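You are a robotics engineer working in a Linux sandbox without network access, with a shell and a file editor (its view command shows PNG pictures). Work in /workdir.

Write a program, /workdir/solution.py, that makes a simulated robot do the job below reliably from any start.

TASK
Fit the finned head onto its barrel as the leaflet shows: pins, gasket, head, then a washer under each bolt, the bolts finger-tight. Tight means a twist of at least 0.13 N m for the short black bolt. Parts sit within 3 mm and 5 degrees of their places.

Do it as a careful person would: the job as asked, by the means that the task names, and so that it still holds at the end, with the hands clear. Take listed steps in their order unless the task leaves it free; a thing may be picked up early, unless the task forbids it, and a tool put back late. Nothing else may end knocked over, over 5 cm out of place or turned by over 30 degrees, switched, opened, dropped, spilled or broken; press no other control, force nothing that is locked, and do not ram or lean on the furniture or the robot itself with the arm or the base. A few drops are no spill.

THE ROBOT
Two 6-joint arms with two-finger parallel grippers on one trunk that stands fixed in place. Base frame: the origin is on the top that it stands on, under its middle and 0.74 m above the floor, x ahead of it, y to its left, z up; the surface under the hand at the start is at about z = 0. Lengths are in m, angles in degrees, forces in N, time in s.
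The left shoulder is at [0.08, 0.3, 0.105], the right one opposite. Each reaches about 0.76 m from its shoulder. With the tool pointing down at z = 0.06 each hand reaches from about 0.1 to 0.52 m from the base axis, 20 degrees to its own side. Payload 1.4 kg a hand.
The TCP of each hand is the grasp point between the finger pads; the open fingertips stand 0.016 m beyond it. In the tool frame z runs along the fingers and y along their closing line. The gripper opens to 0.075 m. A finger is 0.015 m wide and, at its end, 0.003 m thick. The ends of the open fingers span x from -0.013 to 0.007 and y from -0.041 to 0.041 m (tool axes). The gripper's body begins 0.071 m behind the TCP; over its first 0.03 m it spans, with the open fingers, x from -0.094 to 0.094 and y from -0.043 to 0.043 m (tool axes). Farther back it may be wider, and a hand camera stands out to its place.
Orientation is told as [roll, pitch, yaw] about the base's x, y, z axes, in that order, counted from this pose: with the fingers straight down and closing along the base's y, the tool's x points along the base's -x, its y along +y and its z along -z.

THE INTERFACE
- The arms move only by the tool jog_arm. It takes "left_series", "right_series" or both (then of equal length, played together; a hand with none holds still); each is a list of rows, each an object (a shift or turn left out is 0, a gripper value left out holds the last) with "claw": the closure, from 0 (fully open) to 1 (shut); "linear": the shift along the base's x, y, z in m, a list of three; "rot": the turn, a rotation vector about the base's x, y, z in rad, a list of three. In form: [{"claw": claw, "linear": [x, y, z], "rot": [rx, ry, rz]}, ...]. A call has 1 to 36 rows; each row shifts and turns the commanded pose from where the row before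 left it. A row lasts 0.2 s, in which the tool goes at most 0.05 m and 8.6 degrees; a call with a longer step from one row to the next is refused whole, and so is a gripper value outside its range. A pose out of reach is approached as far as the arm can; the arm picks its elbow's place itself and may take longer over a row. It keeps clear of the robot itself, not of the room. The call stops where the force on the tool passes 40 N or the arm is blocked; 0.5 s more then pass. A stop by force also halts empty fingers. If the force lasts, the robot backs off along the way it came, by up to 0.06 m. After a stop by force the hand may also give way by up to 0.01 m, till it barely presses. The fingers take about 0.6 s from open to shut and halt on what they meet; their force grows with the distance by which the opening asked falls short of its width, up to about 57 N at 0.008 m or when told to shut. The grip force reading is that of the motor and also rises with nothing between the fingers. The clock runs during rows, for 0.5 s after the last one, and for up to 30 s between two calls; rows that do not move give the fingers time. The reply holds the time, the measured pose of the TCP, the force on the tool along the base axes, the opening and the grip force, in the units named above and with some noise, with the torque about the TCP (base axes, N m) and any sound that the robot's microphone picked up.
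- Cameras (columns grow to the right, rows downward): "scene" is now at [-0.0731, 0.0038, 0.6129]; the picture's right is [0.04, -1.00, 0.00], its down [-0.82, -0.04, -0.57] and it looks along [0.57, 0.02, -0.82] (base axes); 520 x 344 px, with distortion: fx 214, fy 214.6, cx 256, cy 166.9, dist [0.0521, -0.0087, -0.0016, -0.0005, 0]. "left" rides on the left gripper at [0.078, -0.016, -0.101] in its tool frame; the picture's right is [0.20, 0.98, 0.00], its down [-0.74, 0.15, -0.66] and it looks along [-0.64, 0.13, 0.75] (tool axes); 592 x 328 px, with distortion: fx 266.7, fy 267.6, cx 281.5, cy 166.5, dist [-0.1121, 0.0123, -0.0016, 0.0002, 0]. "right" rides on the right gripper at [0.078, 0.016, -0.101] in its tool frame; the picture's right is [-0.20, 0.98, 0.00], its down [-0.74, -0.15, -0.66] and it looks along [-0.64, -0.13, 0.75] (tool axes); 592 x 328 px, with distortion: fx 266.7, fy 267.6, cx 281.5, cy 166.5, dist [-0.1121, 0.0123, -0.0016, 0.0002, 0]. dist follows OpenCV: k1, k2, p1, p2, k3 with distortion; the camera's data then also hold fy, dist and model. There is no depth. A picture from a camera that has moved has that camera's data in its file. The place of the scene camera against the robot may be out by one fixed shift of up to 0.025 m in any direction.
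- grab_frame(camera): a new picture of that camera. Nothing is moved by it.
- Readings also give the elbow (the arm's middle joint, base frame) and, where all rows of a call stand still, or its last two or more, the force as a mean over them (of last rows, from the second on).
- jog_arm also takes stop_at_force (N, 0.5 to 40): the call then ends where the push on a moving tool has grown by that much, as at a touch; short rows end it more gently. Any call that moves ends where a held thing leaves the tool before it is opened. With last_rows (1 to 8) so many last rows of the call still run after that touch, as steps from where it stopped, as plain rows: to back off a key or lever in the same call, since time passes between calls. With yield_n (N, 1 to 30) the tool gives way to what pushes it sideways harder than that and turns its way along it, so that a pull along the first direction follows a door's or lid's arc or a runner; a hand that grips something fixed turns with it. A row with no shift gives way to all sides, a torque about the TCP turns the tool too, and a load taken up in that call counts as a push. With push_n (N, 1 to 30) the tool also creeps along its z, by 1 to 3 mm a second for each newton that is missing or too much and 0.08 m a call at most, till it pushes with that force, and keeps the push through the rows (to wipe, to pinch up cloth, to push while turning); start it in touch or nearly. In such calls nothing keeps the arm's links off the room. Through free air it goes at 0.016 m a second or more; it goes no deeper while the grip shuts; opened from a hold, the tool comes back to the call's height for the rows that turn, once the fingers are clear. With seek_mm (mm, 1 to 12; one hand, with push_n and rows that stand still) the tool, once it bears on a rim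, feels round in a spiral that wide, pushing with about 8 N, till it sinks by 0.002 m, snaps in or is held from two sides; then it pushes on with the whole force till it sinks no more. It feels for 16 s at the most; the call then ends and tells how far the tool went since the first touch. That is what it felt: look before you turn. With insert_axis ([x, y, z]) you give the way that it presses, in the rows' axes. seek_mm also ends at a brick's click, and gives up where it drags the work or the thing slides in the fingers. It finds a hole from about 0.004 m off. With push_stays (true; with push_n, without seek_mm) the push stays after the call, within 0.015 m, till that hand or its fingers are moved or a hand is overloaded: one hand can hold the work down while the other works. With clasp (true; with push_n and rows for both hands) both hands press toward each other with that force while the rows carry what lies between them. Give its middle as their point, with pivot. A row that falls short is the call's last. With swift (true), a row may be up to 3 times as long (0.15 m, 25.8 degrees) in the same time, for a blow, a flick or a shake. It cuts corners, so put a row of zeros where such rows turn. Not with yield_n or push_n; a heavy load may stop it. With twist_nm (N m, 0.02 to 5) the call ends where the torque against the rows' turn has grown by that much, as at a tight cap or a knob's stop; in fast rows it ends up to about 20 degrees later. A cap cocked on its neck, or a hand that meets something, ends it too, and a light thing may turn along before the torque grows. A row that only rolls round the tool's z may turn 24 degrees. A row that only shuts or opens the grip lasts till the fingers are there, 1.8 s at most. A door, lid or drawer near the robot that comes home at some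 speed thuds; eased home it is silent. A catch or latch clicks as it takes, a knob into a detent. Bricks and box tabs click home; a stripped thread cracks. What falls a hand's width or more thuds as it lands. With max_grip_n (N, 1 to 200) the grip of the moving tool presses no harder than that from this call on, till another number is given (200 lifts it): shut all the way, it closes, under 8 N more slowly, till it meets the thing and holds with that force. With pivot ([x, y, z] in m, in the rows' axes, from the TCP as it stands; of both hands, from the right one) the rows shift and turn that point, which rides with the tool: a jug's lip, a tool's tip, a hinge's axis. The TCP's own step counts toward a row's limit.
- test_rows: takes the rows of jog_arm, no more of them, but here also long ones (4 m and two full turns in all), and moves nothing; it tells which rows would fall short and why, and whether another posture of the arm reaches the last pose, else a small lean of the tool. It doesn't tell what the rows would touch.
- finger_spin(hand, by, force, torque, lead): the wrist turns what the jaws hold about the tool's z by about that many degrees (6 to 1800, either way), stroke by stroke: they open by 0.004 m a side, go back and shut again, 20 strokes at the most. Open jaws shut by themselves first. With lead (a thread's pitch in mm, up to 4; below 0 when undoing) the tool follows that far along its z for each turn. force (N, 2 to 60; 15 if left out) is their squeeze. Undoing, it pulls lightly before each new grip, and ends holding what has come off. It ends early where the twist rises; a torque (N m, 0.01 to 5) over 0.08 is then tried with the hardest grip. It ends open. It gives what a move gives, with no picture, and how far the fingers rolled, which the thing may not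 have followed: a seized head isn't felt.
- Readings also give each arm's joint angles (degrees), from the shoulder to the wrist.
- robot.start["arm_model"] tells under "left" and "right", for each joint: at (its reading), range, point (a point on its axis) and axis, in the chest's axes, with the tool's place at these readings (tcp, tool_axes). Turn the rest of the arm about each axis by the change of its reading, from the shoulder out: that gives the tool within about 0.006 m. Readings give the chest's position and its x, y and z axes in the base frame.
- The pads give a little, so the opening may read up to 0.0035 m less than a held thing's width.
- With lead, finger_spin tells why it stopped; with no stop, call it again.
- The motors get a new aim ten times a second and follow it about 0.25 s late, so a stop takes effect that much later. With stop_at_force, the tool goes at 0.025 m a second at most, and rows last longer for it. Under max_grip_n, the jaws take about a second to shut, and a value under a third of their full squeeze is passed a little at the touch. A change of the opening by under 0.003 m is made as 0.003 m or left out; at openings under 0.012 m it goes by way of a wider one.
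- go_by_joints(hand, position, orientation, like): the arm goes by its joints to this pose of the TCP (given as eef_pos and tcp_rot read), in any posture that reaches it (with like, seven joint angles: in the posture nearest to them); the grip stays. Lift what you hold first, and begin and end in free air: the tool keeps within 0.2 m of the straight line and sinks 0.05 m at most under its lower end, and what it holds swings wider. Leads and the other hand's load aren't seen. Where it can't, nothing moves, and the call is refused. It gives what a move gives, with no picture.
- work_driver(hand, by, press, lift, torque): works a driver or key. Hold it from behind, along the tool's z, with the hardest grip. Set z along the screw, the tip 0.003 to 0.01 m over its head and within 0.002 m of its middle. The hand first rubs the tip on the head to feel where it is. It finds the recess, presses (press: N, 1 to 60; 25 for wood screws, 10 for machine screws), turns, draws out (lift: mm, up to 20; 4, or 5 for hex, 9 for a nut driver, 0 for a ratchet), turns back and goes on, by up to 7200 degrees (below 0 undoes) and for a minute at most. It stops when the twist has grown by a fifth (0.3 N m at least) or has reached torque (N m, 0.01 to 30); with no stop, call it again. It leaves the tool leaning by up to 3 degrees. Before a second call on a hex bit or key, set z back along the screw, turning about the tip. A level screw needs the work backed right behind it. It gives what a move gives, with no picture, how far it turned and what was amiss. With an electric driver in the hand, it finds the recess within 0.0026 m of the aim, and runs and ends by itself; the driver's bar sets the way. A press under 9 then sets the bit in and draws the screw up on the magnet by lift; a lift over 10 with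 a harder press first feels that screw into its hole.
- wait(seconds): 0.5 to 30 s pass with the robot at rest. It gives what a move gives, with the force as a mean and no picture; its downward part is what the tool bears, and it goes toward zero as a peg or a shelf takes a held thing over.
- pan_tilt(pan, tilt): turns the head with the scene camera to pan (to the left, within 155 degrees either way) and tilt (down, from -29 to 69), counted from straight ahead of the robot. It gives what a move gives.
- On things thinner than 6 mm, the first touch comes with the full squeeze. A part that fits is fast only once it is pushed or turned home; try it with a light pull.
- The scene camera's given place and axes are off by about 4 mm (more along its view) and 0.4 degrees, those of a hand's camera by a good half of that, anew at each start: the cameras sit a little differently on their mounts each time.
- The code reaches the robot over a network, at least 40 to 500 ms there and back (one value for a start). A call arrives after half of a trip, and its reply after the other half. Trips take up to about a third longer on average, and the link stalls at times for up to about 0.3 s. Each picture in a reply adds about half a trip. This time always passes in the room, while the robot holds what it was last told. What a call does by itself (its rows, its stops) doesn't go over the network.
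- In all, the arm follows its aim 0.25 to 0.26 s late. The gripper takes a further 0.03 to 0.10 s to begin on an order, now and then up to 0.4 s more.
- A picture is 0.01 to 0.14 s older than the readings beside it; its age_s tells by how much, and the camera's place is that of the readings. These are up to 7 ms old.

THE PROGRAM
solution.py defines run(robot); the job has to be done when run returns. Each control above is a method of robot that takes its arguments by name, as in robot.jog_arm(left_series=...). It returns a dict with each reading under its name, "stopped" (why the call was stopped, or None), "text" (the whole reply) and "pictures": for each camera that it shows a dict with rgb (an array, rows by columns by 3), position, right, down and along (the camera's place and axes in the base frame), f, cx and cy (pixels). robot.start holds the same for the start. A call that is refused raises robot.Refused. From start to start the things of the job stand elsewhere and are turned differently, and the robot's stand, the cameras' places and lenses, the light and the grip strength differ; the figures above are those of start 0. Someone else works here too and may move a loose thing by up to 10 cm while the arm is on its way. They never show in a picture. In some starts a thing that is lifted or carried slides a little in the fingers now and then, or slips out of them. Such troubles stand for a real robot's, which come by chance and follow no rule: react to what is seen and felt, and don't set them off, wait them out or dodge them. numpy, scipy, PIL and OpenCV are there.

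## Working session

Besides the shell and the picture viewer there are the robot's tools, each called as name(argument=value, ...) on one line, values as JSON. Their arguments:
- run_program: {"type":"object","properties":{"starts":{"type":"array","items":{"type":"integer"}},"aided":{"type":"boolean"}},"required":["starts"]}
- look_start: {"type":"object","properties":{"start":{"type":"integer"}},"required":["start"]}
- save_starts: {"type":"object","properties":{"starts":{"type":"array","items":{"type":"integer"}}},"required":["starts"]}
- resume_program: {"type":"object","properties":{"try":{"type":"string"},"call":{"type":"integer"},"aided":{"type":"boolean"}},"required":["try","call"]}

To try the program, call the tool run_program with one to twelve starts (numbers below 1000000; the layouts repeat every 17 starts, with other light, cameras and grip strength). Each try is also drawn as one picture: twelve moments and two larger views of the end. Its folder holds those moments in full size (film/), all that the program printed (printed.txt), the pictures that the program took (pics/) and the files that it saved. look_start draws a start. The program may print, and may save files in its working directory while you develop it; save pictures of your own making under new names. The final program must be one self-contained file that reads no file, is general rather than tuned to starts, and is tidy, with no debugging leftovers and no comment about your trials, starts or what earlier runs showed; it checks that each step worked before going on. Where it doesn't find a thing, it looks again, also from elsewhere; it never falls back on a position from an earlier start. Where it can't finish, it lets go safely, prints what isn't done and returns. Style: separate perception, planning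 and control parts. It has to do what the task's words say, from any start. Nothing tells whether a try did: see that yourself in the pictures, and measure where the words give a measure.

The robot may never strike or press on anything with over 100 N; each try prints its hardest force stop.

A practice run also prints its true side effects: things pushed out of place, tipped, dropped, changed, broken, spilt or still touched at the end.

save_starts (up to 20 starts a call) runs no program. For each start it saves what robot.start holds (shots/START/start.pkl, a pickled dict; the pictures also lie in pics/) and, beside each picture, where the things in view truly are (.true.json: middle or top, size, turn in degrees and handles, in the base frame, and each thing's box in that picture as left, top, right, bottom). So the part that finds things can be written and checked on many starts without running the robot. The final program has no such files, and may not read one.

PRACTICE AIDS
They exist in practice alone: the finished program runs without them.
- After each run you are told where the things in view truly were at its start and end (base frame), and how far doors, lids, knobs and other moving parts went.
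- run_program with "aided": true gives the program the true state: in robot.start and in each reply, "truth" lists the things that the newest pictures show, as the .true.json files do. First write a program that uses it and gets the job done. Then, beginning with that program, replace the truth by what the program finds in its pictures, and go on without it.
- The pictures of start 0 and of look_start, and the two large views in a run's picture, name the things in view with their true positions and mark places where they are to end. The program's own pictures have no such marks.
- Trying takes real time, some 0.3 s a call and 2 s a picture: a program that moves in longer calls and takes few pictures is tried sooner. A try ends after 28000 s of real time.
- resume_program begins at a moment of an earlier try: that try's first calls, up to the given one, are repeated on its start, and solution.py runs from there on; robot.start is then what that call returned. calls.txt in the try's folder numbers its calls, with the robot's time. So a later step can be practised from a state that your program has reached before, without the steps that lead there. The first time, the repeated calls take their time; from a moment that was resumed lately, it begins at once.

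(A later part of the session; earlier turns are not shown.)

```bash
cd /workdir; ls; ls dev dev/m; wc -l dev/m/* dev/*.py; cat dev/build.sh; cat dev/m/a_geom.py dev/m/c_kin.py
```

```text
dev
pics
runs
shots
solution.py
start0
v
dev:
D1.pkl
D2.pkl
base0.py
build.sh
e1.py
e2.py
e3.py
e4.py
e5.py
f1.py
f2.py
f3.py
f4.py
fake.py
fing.pkl
fitkin.py
fr1.py
fr2.py
fr3.py
g1.py
g2.py
g3.py
g4.py
g5.py
g6.py
g7.py
g8.py
g9.py
harness.py
kin.py
lay.py
lib.py
m
mont.py
t1.py
v1.py
vis0.py
x1.py
x2.py
x3.py
x4.py
xlib.py

dev/m:
a_geom.py
b_parts.py
c_kin.py
d_vision.py
e_calib.py
f_plan.py
g_arm.py
   105 dev/m/a_geom.py
    48 dev/m/b_parts.py
   125 dev/m/c_kin.py
   199 dev/m/d_vision.py
    92 dev/m/e_calib.py
   125 dev/m/f_plan.py
   193 dev/m/g_arm.py
    76 dev/base0.py
    17 dev/e1.py
    16 dev/e2.py
    38 dev/e3.py
    31 dev/e4.py
    33 dev/e5.py
    10 dev/f1.py
    12 dev/f2.py
    33 dev/f3.py
    25 dev/f4.py
    12 dev/fake.py
    42 dev/fitkin.py
    23 dev/fr1.py
    13 dev/fr2.py
     5 dev/fr3.py
    12 dev/g1.py
     9 dev/g2.py
    10 dev/g3.py
    22 dev/g4.py
    18 dev/g5.py
    20 dev/g6.py
    11 dev/g7.py
    36 dev/g8.py
    49 dev/g9.py
    62 dev/harness.py
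    21 dev/kin.py
    11 dev/lay.py
    39 dev/lib.py
    15 dev/mont.py
    25 dev/t1.py
    11 dev/v1.py
   125 dev/vis0.py
    16 dev/x1.py
    30 dev/x2.py
    67 dev/x3.py
    36 dev/x4.py
   110 dev/xlib.py
  2028 total
#!/bin/bash
# usage: build.sh experiment.py [extra modules]
cd /workdir/dev
cat m/a_geom.py m/c_kin.py m/d_vision.py m/b_parts.py m/e_calib.py m/f_plan.py m/g_arm.py harness.py xlib.py "$@" > ../solution.py
python3 -c "import ast;ast.parse(open('/workdir/solution.py').read())"
"""Fits the finned head onto its barrel: pins, gasket, head, washers, bolts.

Lengths are in metres and angles in degrees. Poses are 4 x 4 matrices.
"""
import itertools

import cv2
import numpy as np
from numpy.linalg import inv, norm
from scipy import ndimage
from scipy.spatial import ConvexHull
from scipy.spatial.transform import Rotation

MM = 0.001
DEG = np.pi / 180
X, Y, Z = np.eye(3)


class Trouble(Exception):
    """A step did not work out."""


# ---------------------------------------------------------------- geometry

def frame(rot=None, pos=(0, 0, 0)):
    pose = np.eye(4)
    if rot is not None:
        pose[:3, :3] = rot
    pose[:3, 3] = pos
    return pose


def shift(x=0.0, y=0.0, z=0.0):
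    return frame(None, (x, y, z))


def turn(axis, angle):
    """Rotation about the x, y or z axis (0, 1, 2)."""
    i, j = (axis + 1) % 3, (axis + 2) % 3
    pose = np.eye(4)
    pose[i, i] = pose[j, j] = np.cos(angle * DEG)
    pose[j, i] = np.sin(angle * DEG)
    pose[i, j] = -pose[j, i]
    return pose


def upright(x, y, z, yaw=0.0):
    return shift(x, y, z) @ turn(2, yaw)


def yaw_of(pose):
    return np.arctan2(pose[1, 0], pose[0, 0]) / DEG


def wrap(angle, period=360.0):
    return (angle + period / 2) % period - period / 2


def unit(v):
    return v / np.maximum(norm(v, axis=-1, keepdims=True), 1e-12)


def angle_between(a, b):
    return np.arccos(np.clip(unit(a) @ unit(b), -1, 1)) / DEG


def place(pose, points):
    return np.asarray(points) @ pose[:3, :3].T + pose[:3, 3]


def twist(v):
    """Pose from a shift and a rotation vector."""
    return frame(cv2.Rodrigues(np.array(v[3:], float))[0], v[:3])


def untwist(pose):
    return np.r_[pose[:3, 3], Rotation.from_matrix(pose[:3, :3]).as_rotvec()]


def adjoint(pose):
    rot = pose[:3, :3]
    out = np.zeros((6, 6))
    out[:3, :3] = out[3:, 3:] = rot
    out[:3, 3:] = np.cross(pose[:3, 3], rot.T).T
    return out


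def gap(start, goal):
    """Shift and rotation vector, in base axes, that lead from one pose to another."""
    return np.r_[goal[:3, 3] - start[:3, 3],
                 Rotation.from_matrix(goal[:3, :3] @ start[:3, :3].T).as_rotvec()]


def turned_about(pose, point, rotvec):
    return shift(*point) @ twist(np.r_[0, 0, 0, rotvec]) @ shift(*-np.asarray(point)) @ pose


def aligning(a, b):
    """Rotation vector of the shortest turn from direction a to direction b."""
    return unit(np.cross(a, b)) * angle_between(a, b) * DEG


def spread(mm, deg):
    """Six standard deviations from three in millimetres and three in degrees."""
    return np.r_[np.broadcast_to(mm, 3) * MM, np.broadcast_to(deg, 3) * DEG]


# ---------------------------------------------------------------- kinematics

FINGERS_DOWN = turn(1, 180)
LOWER = np.array([-148, -88, 2, -88, 2, -118.0])
UPPER = np.array([173, 118, 175, 88, 178, 118.0])
UPPER_ARM, FOREARM, WRIST = (0, 0, 0.264), (-0.06, 0, 0.245), (0, 0, -0.0743)
HAND = (-0.044, 0, -0.1658)

# How the true arm differs from its readings: link, axis of the twist, mean, deviation.
# Link 6 is the mount of the hand's camera.
FLAWS = [(0, 0, 8, 14), (0, 1, 0, 5), (0, 2, -1.5, 3), (0, 3, 0, 0.2), (0, 4, -1.05, 0.4),
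         (0, 5, 0, 1.0), (1, 4, 0.2, 0.5), (1, 5, -0.1, 0.4), (2, 2, 0, 0.5), (2, 3, 0.1, 0.2),
         (2, 4, 0.9, 1.2), (3, 4, 0, 1.8), (4, 3, 0, 1.5), (4, 4, 1.2, 2.0), (5, 4, 0, 0.15),
         (5, 5, 0, 2.3), (6, 0, 0, 1.8), (6, 1, 0, 1.5), (6, 2, 0, 3), (6, 3, 0, 0.15),
         (6, 4, 0, 0.15), (6, 5, 0, 0.15)]
FLAW_LINK, FLAW_AXIS = np.array(FLAWS)[:, :2].astype(int).T
FLAW_MEAN, FLAW_SPREAD = np.array(FLAWS)[:, 2:].T * np.where(FLAW_AXIS < 3, MM, DEG)
BACKLASH = np.array([0.13, 0, 0, 0.03, 0.03, 0.05])


def tool_pose(point, heading, tilt):
    """Hand at a point, its fingers tilted from straight down towards a heading."""
    return upright(*point, heading) @ turn(1, -tilt) @ FINGERS_DOWN


class Kinematics:
    """One arm: where its joint readings say that the hand is, and where it truly is."""

    def __init__(self, side):
        self.sign = s = 1 if side == "left" else -1
        self.base = np.array([0.06, 0.3 * s, 0.0])
        axes = [[0.203 * s, -0.7384, -0.6431], [0.9792, 0.153 * s, 0.1333 * s], [0, -0.6568, 0.7541]]
        self.nominal_mount = frame(Rotation.from_matrix(axes).as_matrix(), (0.0781, -0.0162 * s, -0.1002))
        self.set_flaws(FLAW_MEAN)

    def set_flaws(self, flaws):
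        self.flaws = flaws.copy()
        twists = np.zeros((7, 6))
        twists[FLAW_LINK, FLAW_AXIS] = flaws
        self.bends = [twist(v) for v in twists]
        self.mount = self.nominal_mount @ self.bends[6]

    def links(self, q, bends=(np.eye(4),) * 6):
        """Frames at the six joints, and last the hand's."""
        s = self.sign
        steps = (turn(2, -s * q[0]) @ shift(0.02, 0, 0.105), turn(1, q[1]) @ shift(*UPPER_ARM),
                 turn(1, q[2]) @ shift(*FOREARM), turn(1, q[3] - 180) @ shift(*WRIST),
                 turn(0, s * (q[4] - 90)), turn(2, s * q[5]) @ shift(*HAND) @ FINGERS_DOWN)
        pose, frames = shift(*self.base), []
        for bend, step in zip(bends, steps):
            frames.append(pose @ bend)
            pose = frames[-1] @ step
        return frames + [pose]

    def nominal(self, q):
        return self.links(q)[-1]

    def axes(self, frames):
        s = self.sign
        return np.array([f[:3, k] * w for f, k, w in zip(frames, (2, 1, 1, 1, 0, 2), (-s, 1, 1, 1, s, s))])

    def slopes(self, q, at=(0, 0, 0)):
        """Shift of a point on the hand, and the hand's turn, for one degree at each joint."""
        frames = self.links(q)
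        axes, origins = self.axes(frames), np.array([f[:3, 3] for f in frames[:6]])
        return np.c_[np.cross(axes, place(frames[-1], at) - origins), axes].T * DEG

    def levers(self, frames, point):
        """Lever of a weight at this point about each joint."""
        axes, reach = self.axes(frames), point - np.array([f[:3, 3] for f in frames[:6]])
        return reach[:, 0] * axes[:, 1] - reach[:, 1] * axes[:, 0]

    def torques(self, q):
        """What the arm's own weight asks of each joint, in N m."""
        frames = self.links(q)
        joints = [f[:3, 3] for f in frames]
        weights = (((joints[1] + joints[2]) / 2, 11.8, 1), ((joints[2] + joints[3]) / 2, 9.8, 2),
                   (joints[4], 4.4, 3), (place(frames[-1], (-0.03, 0, -0.11)), 9.3, 5))
        return sum(weight * self.levers(frames, point) * (np.arange(6) <= last) for point, weight, last in weights)

    def sag(self, q):
        """How far the hand's weight turns each joint beyond its reading."""
        frames = self.links(q)
        lever = self.levers(frames, place(frames[-1], (-0.04, 0, -0.12)))
        return (np.array([0, 0.65, 0, 0.6, 0, 0]) * lever + np.array([0, 0, 0, 0.18, 0.2, 0]) * np.tanh(lever / 0.01)
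                - np.array([0, 0, 0, 0, 0.13, 0]) * np.sin(2 * q * DEG))

    def true_links(self, q):
        return self.links(q + self.sag(q), self.bends)

    def true(self, q):
        return self.true_links(q)[-1]

    def solve_nominal(self, pose):
        s = self.sign
        rot = (pose @ FINGERS_DOWN)[:3, :3]
        wrist = pose[:3, 3] - rot @ HAND - self.base - 0.105 * Z
        azimuth = np.arctan2(wrist[1], wrist[0]) / DEG
        local = turn(2, -azimuth)[:3, :3] @ rot
        roll = -np.arcsin(np.clip(local[1, 2], -1, 1)) / DEG
        pitch = np.arctan2(local[0, 2], local[2, 2])
        spin = np.arctan2(local[1, 0], local[1, 1]) / DEG
        r = np.hypot(wrist[0], wrist[1]) - 0.02 - WRIST[2] * np.sin(pitch)
        z = wrist[2] - WRIST[2] * np.cos(pitch)
        a, b = norm(UPPER_ARM), norm(FOREARM)
        cosine = (r * r + z * z - a * a - b * b) / (2 * a * b)
        if abs(cosine) > 0.97:
            return None
        bend = np.arccos(cosine)
        q2 = (np.arctan2(r, z) - np.arctan2(b * np.sin(bend), a + b * cosine)) / DEG
        q3 = (bend + np.arctan2(-FOREARM[0], FOREARM[2])) / DEG
        return np.array([-s * azimuth, q2, q3, pitch / DEG + 180 - q2 - q3, 90 + s * roll, s * spin])

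    def solve(self, pose, margin=2.5, rounds=3):
        """Joint readings at which the hand truly has this pose, or None."""
        q = self.solve_nominal(pose)
        for _ in range(rounds):
            if q is None or (q < LOWER - 15).any() or (q > UPPER + 15).any():
                return None
            q = self.solve_nominal(self.nominal(q) @ inv(self.true(q)) @ pose)
        if q is None or (q < LOWER + margin).any() or (q > UPPER - margin).any():
            return None
        return q
```

```bash
cd /workdir/dev; cat m/d_vision.py m/b_parts.py m/e_calib.py
```

```text
# ---------------------------------------------------------------- perception: pictures and edges

class Picture:
    """A camera's picture. Its pose is the camera's in the frame that things are sought in."""

    def __init__(self, data):
        self.rgb = np.ascontiguousarray(data["rgb"])
        self.smooth = cv2.GaussianBlur(self.rgb.astype(np.float32), (0, 0), 0.7)
        self.lens = np.array([[data["f"], 0, data["cx"]], [0, data["fy"], data["cy"]], [0, 0, 1]])
        self.dist = np.array(data["dist"], float)
        axes = np.array([data["right"], data["down"], data["along"]]).T
        self.pose = frame(Rotation.from_matrix(axes).as_matrix(), data["position"])
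        self.height, self.width = self.rgb.shape[:2]
        self.hidden = np.zeros((self.height, self.width), bool)

    def project(self, local):
        """Pixels of points given in the camera's frame."""
        depth = np.maximum(local[..., 2], 0.5 * np.hypot(local[..., 0], local[..., 1]) + 1e-6)
        x, y = local[..., 0] / depth, local[..., 1] / depth
        k1, k2, p1, p2, k3 = self.dist
        r = x * x + y * y
        gain = 1 + r * (k1 + r * (k2 + r * k3))
        u = x * gain + 2 * p1 * x * y + p2 * (r + 2 * x * x)
        v = y * gain + p1 * (r + 2 * y * y) + 2 * p2 * x * y
        return np.stack([u * self.lens[0, 0] + self.lens[0, 2], v * self.lens[1, 1] + self.lens[1, 2]], -1)

    def pixels(self, points):
        return self.project(place(inv(self.pose), points))

    def local_rays(self, pixels):
        flat = cv2.undistortPointsIter(np.asarray(pixels, float).reshape(-1, 1, 2), self.lens, self.dist,
                                       None, None, (cv2.TERM_CRITERIA_COUNT, 30, 0)).reshape(-1, 2)
        return unit(np.c_[flat, np.ones(len(flat))])

    def on_level(self, pixels, z):
        """Where the rays of these pixels meet a level plane."""
        rays = self.local_rays(pixels) @ self.pose[:3, :3].T
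        return self.pose[:3, 3] + rays * ((z - self.pose[2, 3]) / np.minimum(rays[:, 2:], -1e-3))

    def shows(self, pixels):
        u, v = np.moveaxis(np.rint(pixels).astype(int), -1, 0)
        inside = (u > 2) & (u < self.width - 3) & (v > 2) & (v < self.height - 3)
        return inside & ~self.hidden[np.clip(v, 0, self.height - 1), np.clip(u, 0, self.width - 1)]

    def sample(self, pixels, image=None):
        u, v = np.moveaxis(np.asarray(pixels, np.float32), -1, 0)
        return cv2.remap(self.smooth if image is None else image, np.atleast_2d(u), np.atleast_2d(v),
                         cv2.INTER_CUBIC, borderMode=cv2.BORDER_REPLICATE)

    def cover(self, hulls, grow=3):
        """Mask of the convex bodies given by their corners."""
        mask = np.zeros(self.hidden.shape, np.uint8)
        for corners in hulls:
            cv2.fillConvexPoly(mask, cv2.convexHull(np.rint(self.pixels(corners)).astype(np.int32)), 1)
        return cv2.dilate(mask, np.ones((2 * grow + 1,) * 2, np.uint8)) > 0


# An outline is an array of edge samples: place, direction, and whether the side to the left of
# that direction is darker (-1), brighter (1) or either (0).

def arc(x, y, z, radius, count, shade=0, start=0.0, sweep=360.0):
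    a = (start + (np.arange(count) + 0.5) * sweep / count) * DEG
    zero = np.zeros(count)
    return np.c_[x + radius * np.cos(a), y + radius * np.sin(a), zero + z, -np.sin(a), np.cos(a), zero, zero + shade]


def segment(a, b, count, shade=0):
    a, b = np.array(a, float), np.array(b, float)
    steps = (np.arange(count) + 1) / (count + 1)
    return np.c_[a + np.outer(steps, b - a), np.tile(unit(b - a), (count, 1)), np.full(count, shade)]


def rounded_box(half_x, half_y, radius, z, shade=0):
    parts = []
    for k in range(4):
        a, b = (half_x, half_y) if k % 2 == 0 else (half_y, half_x)
        side = np.vstack([segment((a, radius - b, z), (a, b - radius, z), 26, shade),
                          arc(a - radius, b - radius, z, radius, 6, shade, 0, 90)])
        parts.append(carried(turn(2, 90 * k), side))
    return np.vstack(parts)


def carried(pose, outline):
    return np.c_[place(pose, outline[:, :3]), outline[:, 3:6] @ pose[:3, :3].T, outline[:, 6]]


def edge_pixels(picture, local, outline):
    """Pixels and normals of an outline that has the given pose in the camera's frame."""
    pixels = picture.project(place(local, outline[:, :3]))
    along = unit(picture.project(place(local, outline[:, :3] + 1e-4 * outline[:, 3:6])) - pixels)
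    return pixels, np.c_[along[:, 1], -along[:, 0]]


def nearest_edges(picture, local, outline, reach):
    """For each sample the edge nearest to it in the picture: pixel, normal and weight."""
    pixels, normals = edge_pixels(picture, local, outline)
    steps = np.arange(-reach - 1, reach + 1.01, 0.5)
    profile = picture.sample(pixels[:, None] + steps[None, :, None] * normals[:, None])
    change = profile[:, 2:] - profile[:, :-2]
    strength = np.where(outline[:, 6:] * change.sum(2) < 0, 0, norm(change, axis=2) / 1.73)
    steps, middle = steps[2:-2], strength[:, 1:-1]
    peak = (middle >= strength[:, 2:]) & (middle >= strength[:, :-2])
    merit = np.where(peak, middle * np.exp(-0.5 * (steps / (0.7 * reach)) ** 2), 0)
    rows, best = np.arange(len(outline)), merit.argmax(1)
    a, b, c = (strength[rows, best + k] for k in range(3))
    offset = steps[best] + 0.25 * (a - c) / np.minimum(a - 2 * b + c, -1e-6)
    shown = picture.shows(pixels)
    weight = np.where(shown & (merit.max(1) > 2.5), np.minimum(b / 12, 1), 0)
    return pixels + offset[:, None] * normals, normals, weight, shown


class Fit:
    """A pose fitted to edges, the share of the visible outline that agrees, and its sharpness."""

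    def __init__(self, pose, score, shown, information):
        self.pose, self.score, self.shown, self.information = pose, score, shown, information


def track(pictures, pose, shape, leeway, reaches=(6, 5, 4, 3, 2, 2), centre=None):
    """Draws a shape onto the edges in the pictures, within a leeway about its own axes.

    A shape is a function that gives the outline seen from a point in the thing's own frame.
    """
    centre = pose if centre is None else centre
    firmness = np.diag(1 / leeway ** 2)
    for reach in reaches:
        found = []
        for picture in pictures:
            outline = shape(place(inv(pose), picture.pose[:3, 3]))
            found.append((picture, outline[:, :3], *nearest_edges(picture, inv(picture.pose) @ pose, outline, reach)))
        weight = np.concatenate([f[4] for f in found])
        for _ in range(2):
            misses, slopes = zip(*[edge_misses(f[0], pose, *f[1:4]) for f in found])
            misses, slopes = np.concatenate(misses), np.vstack(slopes)
            weighted = slopes.T * (weight / (1 + (misses / (0.25 * reach)) ** 2))
            step = -np.linalg.solve(weighted @ slopes + firmness,
                                    weighted @ misses + firmness @ untwist(inv(centre) @ pose))
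            pose = pose @ twist(step)
    shown = np.concatenate([f[5] for f in found])
    agree = (weight > 0) & (np.abs(misses + slopes @ step) < 0.8)
    return Fit(pose, agree.sum() / max(shown.sum(), 1), shown.mean(), weighted @ slopes)


def edge_misses(picture, pose, points, targets, normals):
    """Distances in pixels from the edges, and how they change with a twist of the pose."""
    local = inv(picture.pose) @ pose
    seen = place(local, points)
    pixels = picture.project(seen)
    pull = np.stack([((picture.project(seen + 1e-6 * axis) - pixels) * normals).sum(1) * 1e6
                     for axis in local[:3, :3].T], 1)
    return ((pixels - targets) * normals).sum(1), np.c_[pull, np.cross(points, pull)]


def edge_directions(picture):
    """Eight maps of how surely an edge of each direction passes near a pixel."""
    if not hasattr(picture, "directions"):
        image = cv2.GaussianBlur(picture.smooth, (0, 0), 0.7)
        gx, gy = cv2.Sobel(image, cv2.CV_32F, 1, 0) / 8, cv2.Sobel(image, cv2.CV_32F, 0, 1) / 8
        a, b = (gx * gx - gy * gy).mean(2), (2 * gx * gy).mean(2)
        maps = [np.maximum((a * np.cos(k * np.pi / 4) + b * np.sin(k * np.pi / 4)) / (np.hypot(a, b) + 9), 0) ** 2
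                for k in range(8)]
        picture.directions = np.array([cv2.GaussianBlur(cv2.dilate(m, np.ones((3, 3))), (0, 0), 1.2) for m in maps],
                                      np.float32)
    return np.where(picture.hidden, np.float32(0.3), picture.directions)


def search(picture, poses, shape, reach):
    """Slides each pose's outline over the picture; gives the best places, best first."""
    border, half = 60, reach // 2
    maps = np.pad(edge_directions(picture), ((0, 0),) + ((2 * half + border,) * 2,) * 2,
                  constant_values=0.3)[:, ::2, ::2]
    found = []
    for pose in poses:
        local = inv(picture.pose) @ pose
        outline = shape(inv(local)[:3, 3])
        pixels, normals = edge_pixels(picture, local, outline)
        bins = np.rint(np.arctan2(normals[:, 1], normals[:, 0]) / (np.pi / 8)).astype(int) % 8
        corners = np.rint((pixels + border) / 2).astype(int)
        inside = ((corners >= 0) & (corners < np.array(maps.shape[:0:-1]) - 2 * half - 1)).all(1)
        votes = np.full((2 * half + 1,) * 2, 0.3 * (~inside).sum(), np.float32)
        for k, (j, i) in zip(bins[inside], corners[inside]):
            votes += maps[k, i:i + 2 * half + 1, j:j + 2 * half + 1]
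        i, j = np.unravel_index(votes.argmax(), votes.shape)
        middle = pixels.mean(0)
        rays = picture.local_rays([middle, middle + 2 * np.array([j - half, i - half])])
        found.append((votes.max() / len(outline), picture.pose @ twist(np.r_[0, 0, 0, aligning(*rays)]) @ local))
    return [pose for _, pose in sorted(found, key=lambda f: -f[0])]


def locate(picture, poses, shape, reach=48, tries=4):
    """Finds a large part that lies near one of these poses, free in all six directions."""
    eye, guesses = picture.pose[:3, 3], []
    for pose, roll, scale in itertools.product(poses, (-4, 0, 4), (-0.08, 0, 0.08)):
        sight = pose[:3, 3] - eye
        guesses.append(shift(*sight * scale) @ turned_about(pose, eye, unit(sight) * roll * DEG))
    fits = [track([picture], pose, shape, spread(10, 3)) for pose in search(picture, guesses, shape, reach)[:tries]]
    return max(fits, key=lambda fit: fit.score * min(fit.shown, 0.6))


# ---------------------------------------------------------------- perception: the parts

# The barrel's and the gasket's frames lie in their top faces, the head's in its bottom face.
# Their fronts point along -y.
BOARD_Z, DECK_Z, GASKET_Z = 0.008, 0.090, 0.024
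GASKET_THICKNESS, BOSS_HEIGHT, HEAD_HEIGHT = 0.002, 0.0295, 0.055
BOLT_HOLES = np.array([(0.038, 0.034), (-0.038, 0.034), (-0.038, -0.034), (0.038, -0.034)])
PIN_HOLES = np.array([(0.043, -0.008), (-0.043, -0.008)])


def plate_outline(bolt_hole, pin_hole, bore, shade):
    return np.vstack([arc(x, y, 0, bolt_hole, 20, shade) for x, y in BOLT_HOLES]
                     + [arc(x, y, 0, pin_hole, 20, shade) for x, y in PIN_HOLES]
                     + [arc(0, 0, 0, bore, 60), rounded_box(0.056, 0.052, 0.012, 0)])


DECK_OUTLINE = plate_outline(0.0052, 0.00506, 0.026, -1)
GASKET_OUTLINE = plate_outline(0.0056, 0.00525, 0.02675, 0)
HEAD_OUTLINE = np.vstack([arc(x, y, BOSS_HEIGHT, radius, count, shade) for x, y in BOLT_HOLES
                          for radius, count, shade in ((0.0135, 30, 0), (0.006, 20, -1))]
                         + [arc(0, 0, HEAD_HEIGHT, 0.0104, 30)])
SHAPES = {"barrel": lambda eye: DECK_OUTLINE, "gasket": lambda eye: GASKET_OUTLINE,
          "head": lambda eye: HEAD_OUTLINE}

# One finger, in the tool's frame with its pad at y = 0: its outline and its two convex pieces.
FINGER_EDGE = np.array([(-50.5, 2.16, -36.0), (-6.29, -0.46, 13.13), (5.32, 0.14, 15.27), (6.22, 2.62, 15.24),
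                        (6.4, 7.43, -12.55), (6.51, 22.36, -48.46), (3.28, 26.32, -52.48)]) * MM
FINGER_HULLS = [np.array([(6.5, 0, 15.5), (6.5, 2.7, 15.5), (-6.5, 0, 13.5), (-6.5, 2.7, 13.5), (7, 7.5, -12),
                          (7, 0, -12), (-29, 0, -12), (-25, 7, -12)]) * MM,
                np.array([(7, 7.5, -12), (7, 0, -12), (-29, 0, -12), (-25, 7, -12), (7, 25, -54), (7, 26, -66),
                          (7, 0, -71), (-64, 0, -52), (-55, 24, -52), (-64, 0, -71), (-55, 24, -71)]) * MM]


def both_fingers(points, width):
    return [(points + Y * width / 2) * (1, side, 1) for side in (1, -1)]


def finger_outline(width):
    return np.vstack([segment(a, b, count, shade) for corners, shade in zip(both_fingers(FINGER_EDGE, width), (1, -1))
                      for a, b, count in zip(corners, corners[1:], (16, 4, 2, 10, 16, 3))])


def hand_hulls(width):
    """The convex pieces of a hand that its own camera sees, in the tool's frame."""
    rail = np.array(list(itertools.product((-0.05, 0.008), np.linspace(-0.055, 0.055, 5), (-0.061, -0.075))))
    return [piece for hull in FINGER_HULLS for piece in both_fingers(hull, width)] + [rail]


# ---------------------------------------------------------------- perception: calibration

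class Landmark:
    """A large part that lies level at a known height."""

    def __init__(self, name, pose):
        self.name, self.pose, self.first_pose = name, pose, pose
        self.leeway = np.array([0.03, 0.03, 0.0003, 0.2])


class Calibration:
    """Fits the flaws of both arms and the landmarks' places to all sightings at once."""
    FREE = [0, 1, 2, 5]

    def __init__(self, arms):
        self.arms = arms
        self.sightings = []
        self.mount_fits = []
        self.covariance = np.diag(np.tile(FLAW_SPREAD, len(arms)) ** 2)

    def see_fingers(self, kin, picture, width):
        """Finds how the camera sits on the hand from the outline of its fingers."""
        pose, hidden = picture.pose, picture.hidden
        picture.pose, picture.hidden = np.eye(4), np.zeros_like(hidden)
        outline = finger_outline(width)
        fit = track([picture], inv(kin.mount), lambda eye: outline, spread(3, 0.12), (12, 10, 8, 6, 4, 3, 2, 2),
                    inv(kin.nominal_mount))
        picture.pose, picture.hidden = pose, hidden
        if fit.score > 0.6:
            self.mount_fits.append((kin, untwist(inv(fit.pose @ kin.nominal_mount))))
            self.adjust()
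        return fit.score > 0.6

    def add(self, kin, q, landmark, picture, fit):
        noise = inv(fit.information + np.eye(6)) * 0.5 + np.diag(spread(0.35, 0.08) ** 2)
        self.sightings.append((kin, q, landmark, inv(picture.pose) @ fit.pose, np.linalg.cholesky(inv(noise)).T))
        self.adjust()

    def columns(self, kin):
        first = self.arms.index(kin) * len(FLAWS)
        return slice(first, first + len(FLAWS))

    @staticmethod
    def sensitivity(kin, q, pose):
        """The camera's pose, and how each flaw moves what it sees of a thing, in that thing's frame."""
        frames = kin.true_links(q)
        frames[-1] = frames[-1] @ kin.mount
        local = inv(pose)
        adjoints = np.array([adjoint(local @ f) for f in frames])
        return frames[-1], -adjoints[FLAW_LINK, :, FLAW_AXIS].T

    def adjust(self, rounds=3):
        landmarks = list(dict.fromkeys(s[2] for s in self.sightings))
        flaw_count = len(self.arms) * len(FLAWS)
        for _ in range(rounds):
            leeway = np.concatenate([FLAW_SPREAD] * len(self.arms) + [m.leeway for m in landmarks])
            drift = np.concatenate([kin.flaws - FLAW_MEAN for kin in self.arms]
                                   + [untwist(inv(m.first_pose) @ m.pose)[self.FREE] for m in landmarks])
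            normal, slope = np.diag(leeway ** -2), drift * leeway ** -2
            for kin in self.arms:
                fits = [v for k, v in self.mount_fits if k is kin]
                if fits:
                    index = np.arange(len(leeway))[self.columns(kin)][FLAW_LINK == 6]
                    firmness = spread(0.25, 0.1) ** -2
                    normal[index, index] += firmness
                    slope[index] += firmness * (kin.flaws[FLAW_LINK == 6] - np.median(fits, 0))
            for kin, q, landmark, seen, whiten in self.sightings:
                rows = np.zeros((6, len(leeway)))
                camera, rows[:, self.columns(kin)] = self.sensitivity(kin, q, landmark.pose)
                rows[self.FREE, flaw_count + 4 * landmarks.index(landmark) + np.arange(4)] = 1
                misses = whiten @ untwist(inv(camera @ seen) @ landmark.pose)
                rows = whiten @ rows
                weight = 1 / np.sqrt(1 + misses @ misses / 16)
                normal += weight * rows.T @ rows
                slope += weight * rows.T @ misses
            self.covariance = inv(normal)
            step = -self.covariance @ slope
            for kin in self.arms:
                kin.set_flaws(kin.flaws + step[self.columns(kin)])
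            for landmark, (x, y, z, yaw) in zip(landmarks, step[flaw_count:].reshape(-1, 4)):
                landmark.pose = landmark.pose @ upright(x, y, z, yaw / DEG)

    def gain(self, kin, q, landmark):
        """How much a look at a landmark from these joints would teach."""
        rows = self.sensitivity(kin, q, landmark.pose)[1] / spread(0.6, 0.2)[:, None]
        columns = self.columns(kin)
        known = [self.sensitivity(kin, s[1], s[2].pose)[1] for s in self.sightings if s[0] is kin and s[2] is landmark]
        if known:
            rows[self.FREE] -= (np.mean(known, 0) / spread(0.6, 0.2)[:, None])[self.FREE]
        return np.linalg.slogdet(np.eye(6) + rows @ self.covariance[columns, columns] @ rows.T)[1]
```

```bash
cd /workdir/dev; cat m/f_plan.py m/g_arm.py
```

```text
# ---------------------------------------------------------------- planning: room to move

def skin(corners, spacing):
    """Points all over the surface of a convex body."""
    points = []
    for a, b, c in corners[ConvexHull(corners).simplices]:
        n = int(np.ceil(max(norm(a - b), norm(b - c), norm(c - a)) / spacing))
        points += [a + (b - a) * i / n + (c - a) * j / n for i in range(n + 1) for j in range(n + 1 - i)]
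    points = np.array(points)
    _, first = np.unique(np.rint(points / (0.8 * spacing)), axis=0, return_index=True)
    return np.vstack([corners, points[first]])


def box_corners(xs, ys, zs):
    return np.array(list(itertools.product(xs, ys, zs)), float)


FINGER_SKIN = np.vstack([skin(FINGER_HULLS[0], 0.004), skin(FINGER_HULLS[1], 0.009)])
BODY_SKIN = np.vstack([skin(box_corners((-0.094, 0.008), (-0.043, 0.043), (-0.071, -0.101)), 0.018),
                       skin(box_corners((-0.078, -0.01), (-0.034, 0.034), (-0.101, -0.2)), 0.025),
                       skin(box_corners((0, 0.075), (-0.025, 0.025), (-0.115, -0.135)), 0.025)])
CAMERA_SKIN = skin(box_corners((-0.022, 0.022), (-0.022, 0.022), (-0.025, 0.002)), 0.012)


class Block:
    """An obstacle: a box with rounded edges."""

    def __init__(self, pose, half, rounding=0.0):
        self.pose, self.half, self.rounding = pose, np.array(half, float), rounding
        self.inverse = inv(pose)

    @classmethod
    def on(cls, base, x, y, low, high, half_x, half_y, rounding=0.0):
        return cls(base @ shift(x, y, (low + high) / 2),
                   np.maximum(np.array([half_x, half_y, (high - low) / 2]) - rounding, 0), rounding)

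    @classmethod
    def rod(cls, a, b, radius):
        return cls(twist(np.r_[(a + b) / 2, aligning(Z + 1e-9 * X, b - a)]), (0, 0, norm(b - a) / 2), radius)

    def distance(self, points):
        beyond = np.abs(place(self.inverse, points)) - self.half
        return norm(np.maximum(beyond, 0), axis=-1) + np.minimum(beyond.max(-1), 0) - self.rounding


def least_distance(blocks, points, enough=0.04):
    middle = points.mean(0)
    radius = norm(points - middle, axis=1).max()
    near = [b for b in blocks if b.distance(middle) < radius + enough]
    return min([enough] + [b.distance(points).min() for b in near])


TABLE = Block.on(np.eye(4), 0.3, 0, -0.2, 0, 1.5, 1.5)
MAST = Block.rod(np.zeros(3), np.array([-0.05, 0, 0.65]), 0.05)


def arm_blocks(kin, q):
    """An arm from its foot to its hand, as obstacles."""
    joints = [f[:3, 3] for f in kin.true_links(q)]
    hand = kin.true(q)
    return [Block.rod(kin.base, kin.base + 0.1 * Z, 0.06), Block.rod(joints[1], joints[2], 0.045),
            Block.rod(joints[2], joints[3], 0.055), Block.rod(joints[3], joints[4], 0.045),
            Block(hand @ shift(0.008, 0, -0.092), (0.105, 0.063, 0.108))]


class Room:
    """Tells how much room an arm has among obstacles, and finds it ways between them."""

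    def __init__(self, kin, blocks, width, load=None):
        self.kin, self.blocks, self.load = kin, list(blocks), load
        self.fingers = np.vstack(both_fingers(FINGER_SKIN, width))
        self.body = np.vstack([BODY_SKIN, place(kin.nominal_mount, CAMERA_SKIN)])

    def round_hand(self, pose):
        """Room round the fingers, and round the rest of the hand."""
        return (least_distance(self.blocks, place(pose, self.fingers)),
                least_distance(self.blocks, place(pose, self.body)))

    def round_arm(self, q):
        frames = self.kin.true_links(q)
        joints = np.array([f[:3, 3] for f in frames])
        limbs = np.vstack([np.linspace(joints[2], joints[3], 7), joints[4:5]])
        own = [Block.rod(self.kin.base, self.kin.base + 0.1 * Z, 0.06), Block.rod(joints[1], joints[2], 0.045)]
        hand = place(frames[-1], np.vstack([self.body, self.fingers[::20]]))
        return min(least_distance(self.blocks, limbs, 0.09) - 0.05, least_distance(own, hand))

    def round_all(self, q):
        pose = self.kin.true(q)
        room = min(*self.round_hand(pose), self.round_arm(q))
        return room if self.load is None else min(room, least_distance(self.blocks, place(pose, self.load)))

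    def along(self, way, needed):
        """Least room along a way; gives up as soon as that is under what is needed."""
        least = np.inf
        for a, b in zip(way, way[1:]):
            count = int(np.abs(b - a).max() / 2.5) + 2
            for share in sorted(np.linspace(0, 1, count), key=lambda s: abs(s - 0.5)):
                least = min(least, self.round_all(a + (b - a) * share))
                if least < needed:
                    return least
        return least

    def route(self, start, goal, wanted=0.025):
        """Joint waypoints from start to goal, lifting the arm where the direct way is tight."""
        needed = min(wanted, self.round_all(start) - 0.002, self.round_all(goal) - 0.002)
        lifts = sorted(itertools.product((0, 6, 14, 25, 40), repeat=2), key=sum)
        for limit in (needed, min(needed, 0.008)):
            for up, down in lifts:
                way = [start, self.lifted(start, up), self.lifted(goal, down), goal]
                if self.along(way, limit) >= limit:
                    return [b for a, b in zip(way, way[1:]) if np.abs(b - a).max() > 0]
        raise Trouble("no free way for the arm")

    @staticmethod
    def lifted(q, angle):
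        return np.clip(q - angle * np.array([0, 0.75, 0.25, 0, 0, 0]), np.minimum(LOWER + 3, q), np.maximum(UPPER - 3, q))


def looking_at(kin, point, heading, tilt, lean, distance, aim=-12):
    """Hand pose whose camera has a point before it, so many degrees off its axis away from the fingers."""
    pose = turn(2, heading) @ turn(0, lean) @ tool_pose((0, 0, 0), 0, tilt)
    sight = place(pose @ kin.mount @ turn(0, -aim), Z * distance)
    return shift(*(np.asarray(point) - sight)) @ pose


# ---------------------------------------------------------------- control: one arm

OPEN_WIDTH = 0.075
# By how many degrees a joint trails its aim: at no load, and for each N m of load.
FRICTION, FRICTION_PER_LOAD = np.array([0.33, 0.34, 0.3, 0.55, 0.53, 0.58]), np.array([0, 0.11, 0.1, 0.28, 0.5, 0])
DROOP = np.array([0, 0.15, 0.2, 0.07, 0, 0])
GIVE = np.array([0.72, 0.72, 0.72, 2.0, 4.0, 4.0])     # degrees for each N m
KICK_GAIN = np.array([0.6, 0.6, 0.63, 0.7, 0.62, 0.45])
PINCH = np.array([-0.001, 0, 0.009])


class Arm:
    """Moves one arm, whose soft joints stick and lag, and takes its camera's pictures."""

    def __init__(self, robot, side):
        self.robot, self.side = robot, side
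        self.kin = Kinematics(side)
        self.reading, self.play = None, np.zeros(6)
        self.note(robot.start)
        self.aim, self.aim_known = self.reading.copy(), False
        self.extra_kick = np.zeros((2, 6))
        self.weight, self.weight_at = 0.0, PINCH

    def note(self, reply):
        """Takes in a reply's readings; the rounded joint angles are sharpened by the hand's pose."""
        def value(name):
            return np.array(reply[f"{self.side}_{name}"], float)

        q = np.delete(value("joint angles"), 2)
        read = frame(Rotation.from_euler("xyz", value("tcp_rot"), degrees=True).as_matrix(), value("eef_pos"))
        weight = 1 / spread(0.05, 0.04)
        rows = np.vstack([self.kin.slopes(q) * weight[:, None], np.eye(6) / 0.04])
        misses = gap(self.kin.nominal(q), read @ FINGERS_DOWN) * weight
        q = q + np.linalg.lstsq(rows, np.r_[misses, np.zeros(6)], rcond=None)[0]
        if self.reading is not None:
            self.play = np.clip(self.play - (q - self.reading), -BACKLASH, BACKLASH)
        self.reading, self.reply = q, reply
        self.width, self.force, self.torque = float(value("gripper_width")), value("wrist_force"), value("wrist_torque")
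        return reply

    @property
    def q(self):
        return self.reading + self.play

    @property
    def pose(self):
        return self.kin.true(self.q)

    def picture(self, data=None):
        picture = Picture(data or self.robot.grab_frame(camera=self.side)["pictures"][self.side])
        picture.pose = self.pose @ self.kin.mount
        picture.hidden = picture.cover([place(self.pose, hull) for hull in hand_hulls(self.width)])
        return picture

    # -- the joints' aim

    def load(self, q):
        frames = self.kin.links(q)
        return self.weight * self.kin.levers(frames, place(frames[-1], self.weight_at))

    def band(self, q):
        """How far each joint's aim must lead it before it moves."""
        return FRICTION + FRICTION_PER_LOAD * np.abs(self.kin.torques(q) + self.load(q))

    def holding(self, q):
        """The aim at which the joints rest at q with nothing to spare on either side."""
        return q - DROOP - GIVE * self.load(q) + (self.extra_kick[0] - self.extra_kick[1]) / 2

    def dragging(self, q, step):
        return self.holding(q) + self.band(q) * np.clip(step / 0.3, -1, 1)

    def lose_aim(self):
        self.aim, self.aim_known = self.holding(self.reading), False

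    def regain_aim(self):
        """Sets the aim afresh after a call that has changed it in a way of its own."""
        if not self.aim_known:
            self.extra_kick[:] = 0
            self.aim = np.clip(self.holding(self.reading), LOWER + 1, UPPER - 1)
            pose = self.kin.nominal(self.aim)
            angles = Rotation.from_matrix((pose @ FINGERS_DOWN)[:3, :3]).as_euler("xyz", degrees=True)
            self.note(self.robot.go_by_joints(hand=self.side, position=list(pose[:3, 3]), orientation=list(angles),
                                              like=list(np.insert(self.aim, 2, 0))))
            self.aim_known = True

    def rows_to(self, start, goal, speed):
        """Rows that carry the joints' aim evenly from start to goal."""
        count = 1
        while True:
            poses = [self.kin.nominal(start + (goal - start) * i / count) for i in range(count + 1)]
            steps = np.array([gap(a, b) for a, b in zip(poses, poses[1:])])
            excess = max(norm(steps[:, :3], axis=1).max() / 0.045, norm(steps[:, 3:], axis=1).max() / 0.14) / speed
            if excess <= 1:
                return [{"linear": list(s[:3]), "rot": list(s[3:])} for s in steps]
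            count = max(count + 1, int(count * excess))

    def run(self, way, speed=1.0, width=None, **options):
        """Leads the joints' aim through waypoints; tells whether the arm was stopped on the way."""
        way = [np.clip(q, LOWER + 0.3, UPPER - 0.3) for q in way]
        speeds = np.broadcast_to(speed, len(way))
        rows = [row for a, b, v in zip([self.aim] + way, way, speeds) for row in self.rows_to(a, b, v)]
        if width is not None:
            rows[0]["claw"] = float(np.clip(1 - width / OPEN_WIDTH, 0, 1))
        self.aim = way[-1]
        for first in range(0, len(rows), 36):
            reply = self.note(self.robot.jog_arm(**{f"{self.side}_series": rows[first:first + 36]}, **options))
            if reply["stopped"] or "short by" in reply["text"]:
                self.lose_aim()
                return True
        return False

    # -- moves

    def travel(self, way, speed=0.8, width=None):
        """Goes through free air by joint waypoints."""
        self.regain_aim()
        self.extra_kick *= 0.5
        goal = way[-1]
        step = goal - ([self.reading] + way)[-2]
        slowing = goal - step * min(1, 3 / max(np.abs(step).max(), 1e-6))
        aims = [self.holding(q) for corner in way[:-1] for q in (corner, corner)]
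        aims += [self.dragging(slowing, step)] + [self.dragging(goal, step)] * 4 + [self.holding(goal)]
        if self.run(aims, [speed] * (len(aims) - 5) + [0.2, 1, 1, 1, 1], width):
            raise Trouble("the arm was stopped on its way")

    def line(self, goal, count=4):
        """Joint waypoints that lead the hand straight to a pose."""
        start = self.pose
        step = gap(start, goal)
        way = [self.kin.solve(shift(*step[:3] * i / count) @ turned_about(start, start[:3, 3], step[3:] * i / count), 0.5)
               for i in range(1, count + 1)]
        if any(q is None for q in way):
            raise Trouble("a straight move leaves the arm's reach")
        return way

    def slide(self, goal, speed=0.2, **options):
        """Moves the hand straight to a pose; tells whether it was stopped."""
        way = self.line(goal)
        steps = np.diff([self.q] + way, axis=0) * len(way)
        aims = [self.dragging(q, step) for q, step in zip(way, steps)]
        aims = [self.dragging(self.reading, steps[0])] + aims + [aims[-1]] * 2 + [self.holding(way[-1])]
        return self.run(aims, [1] + [speed] * len(way) + [1] * 3, **options)

    def nudge(self, step):
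        """Kicks the joints on by small angles, and learns how hard each has to be kicked."""
        start, sign, side = self.reading, np.sign(step), (step < 0).astype(int)
        beyond = np.minimum(np.abs(step) / KICK_GAIN, np.abs(step) + 0.4) + self.extra_kick.mean(0)
        rest = self.holding(start + step)
        kick = self.holding(start) + sign * (1.1 * self.band(start) + beyond)
        rest[0] += sign[0] * 0.8 * FRICTION[0]
        self.run([kick, kick, rest, rest])
        short = (step - (self.reading - start)) * sign
        stuck = (short > 0.75 * np.abs(step)) & (step != 0)
        lesson = np.clip(short, -0.8, 0.8) + 0.08 * stuck
        self.extra_kick[side, range(6)] += lesson
        self.extra_kick[1 - side, range(6)] -= np.where(np.abs(lesson) > 0.35, 0.5 * lesson, 0)

    def settle(self, goal, at=PINCH, slack=0.5, height_slack=1.5, twist_slack=2.0, rounds=10):
        """Brings a point on the hand within so many millimetres of where a pose would have it."""
        for _ in range(rounds):
            miss = np.r_[place(goal, at) - place(self.pose, at), gap(self.pose, goal)[3:]] / spread(1, 1)
            if norm(miss[:2]) < slack and abs(miss[2]) < height_slack and abs(miss[5]) < twist_slack:
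                return True
            slopes = self.kin.slopes(self.q, at) / spread(1, 1)[:, None]
            self.nudge(self.cheapest_step(slopes, miss, np.array([slack, slack, height_slack, 1.2, 1.2, twist_slack])))
        return False

    @staticmethod
    def cheapest_step(slopes, miss, slack):
        """The joint step that best cancels a miss, counting how unsurely each joint obeys."""
        scatter = np.array([0.13, 0.16, 0.25, 0.14, 0.09, 0.1])
        slopes, miss = slopes / slack[:, None], miss / slack
        best = np.inf, None
        for used in map(np.array, itertools.product((False, True), repeat=6)):
            if used.any():
                step = np.zeros(6)
                step[used] = np.linalg.lstsq(slopes[:, used], miss, rcond=None)[0]
                unsure = scatter * used * np.clip(0.4 + 2 * np.abs(step), 0, 1.2)
                cost = norm(slopes @ step - miss) ** 2 + norm(slopes * unsure) ** 2
                best = min(best, (cost, step), key=lambda b: b[0])
        return best[1]

    def lower(self, depth, speed=0.06):
        """Lowers the hand by its shoulder alone, so that it keeps its course; it gives way softly."""
        step = np.array([0, -depth / self.kin.slopes(self.q, PINCH)[2, 1], 0, 0, 0, 0])
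        aim = self.dragging(self.reading + step, step)
        return self.run([self.dragging(self.reading, step), aim, aim, aim], [1, speed, 1, 1])

    def grip(self, width, force=200):
        self.run([self.aim] * 4, width=width, max_grip_n=force)
        return self.width
```

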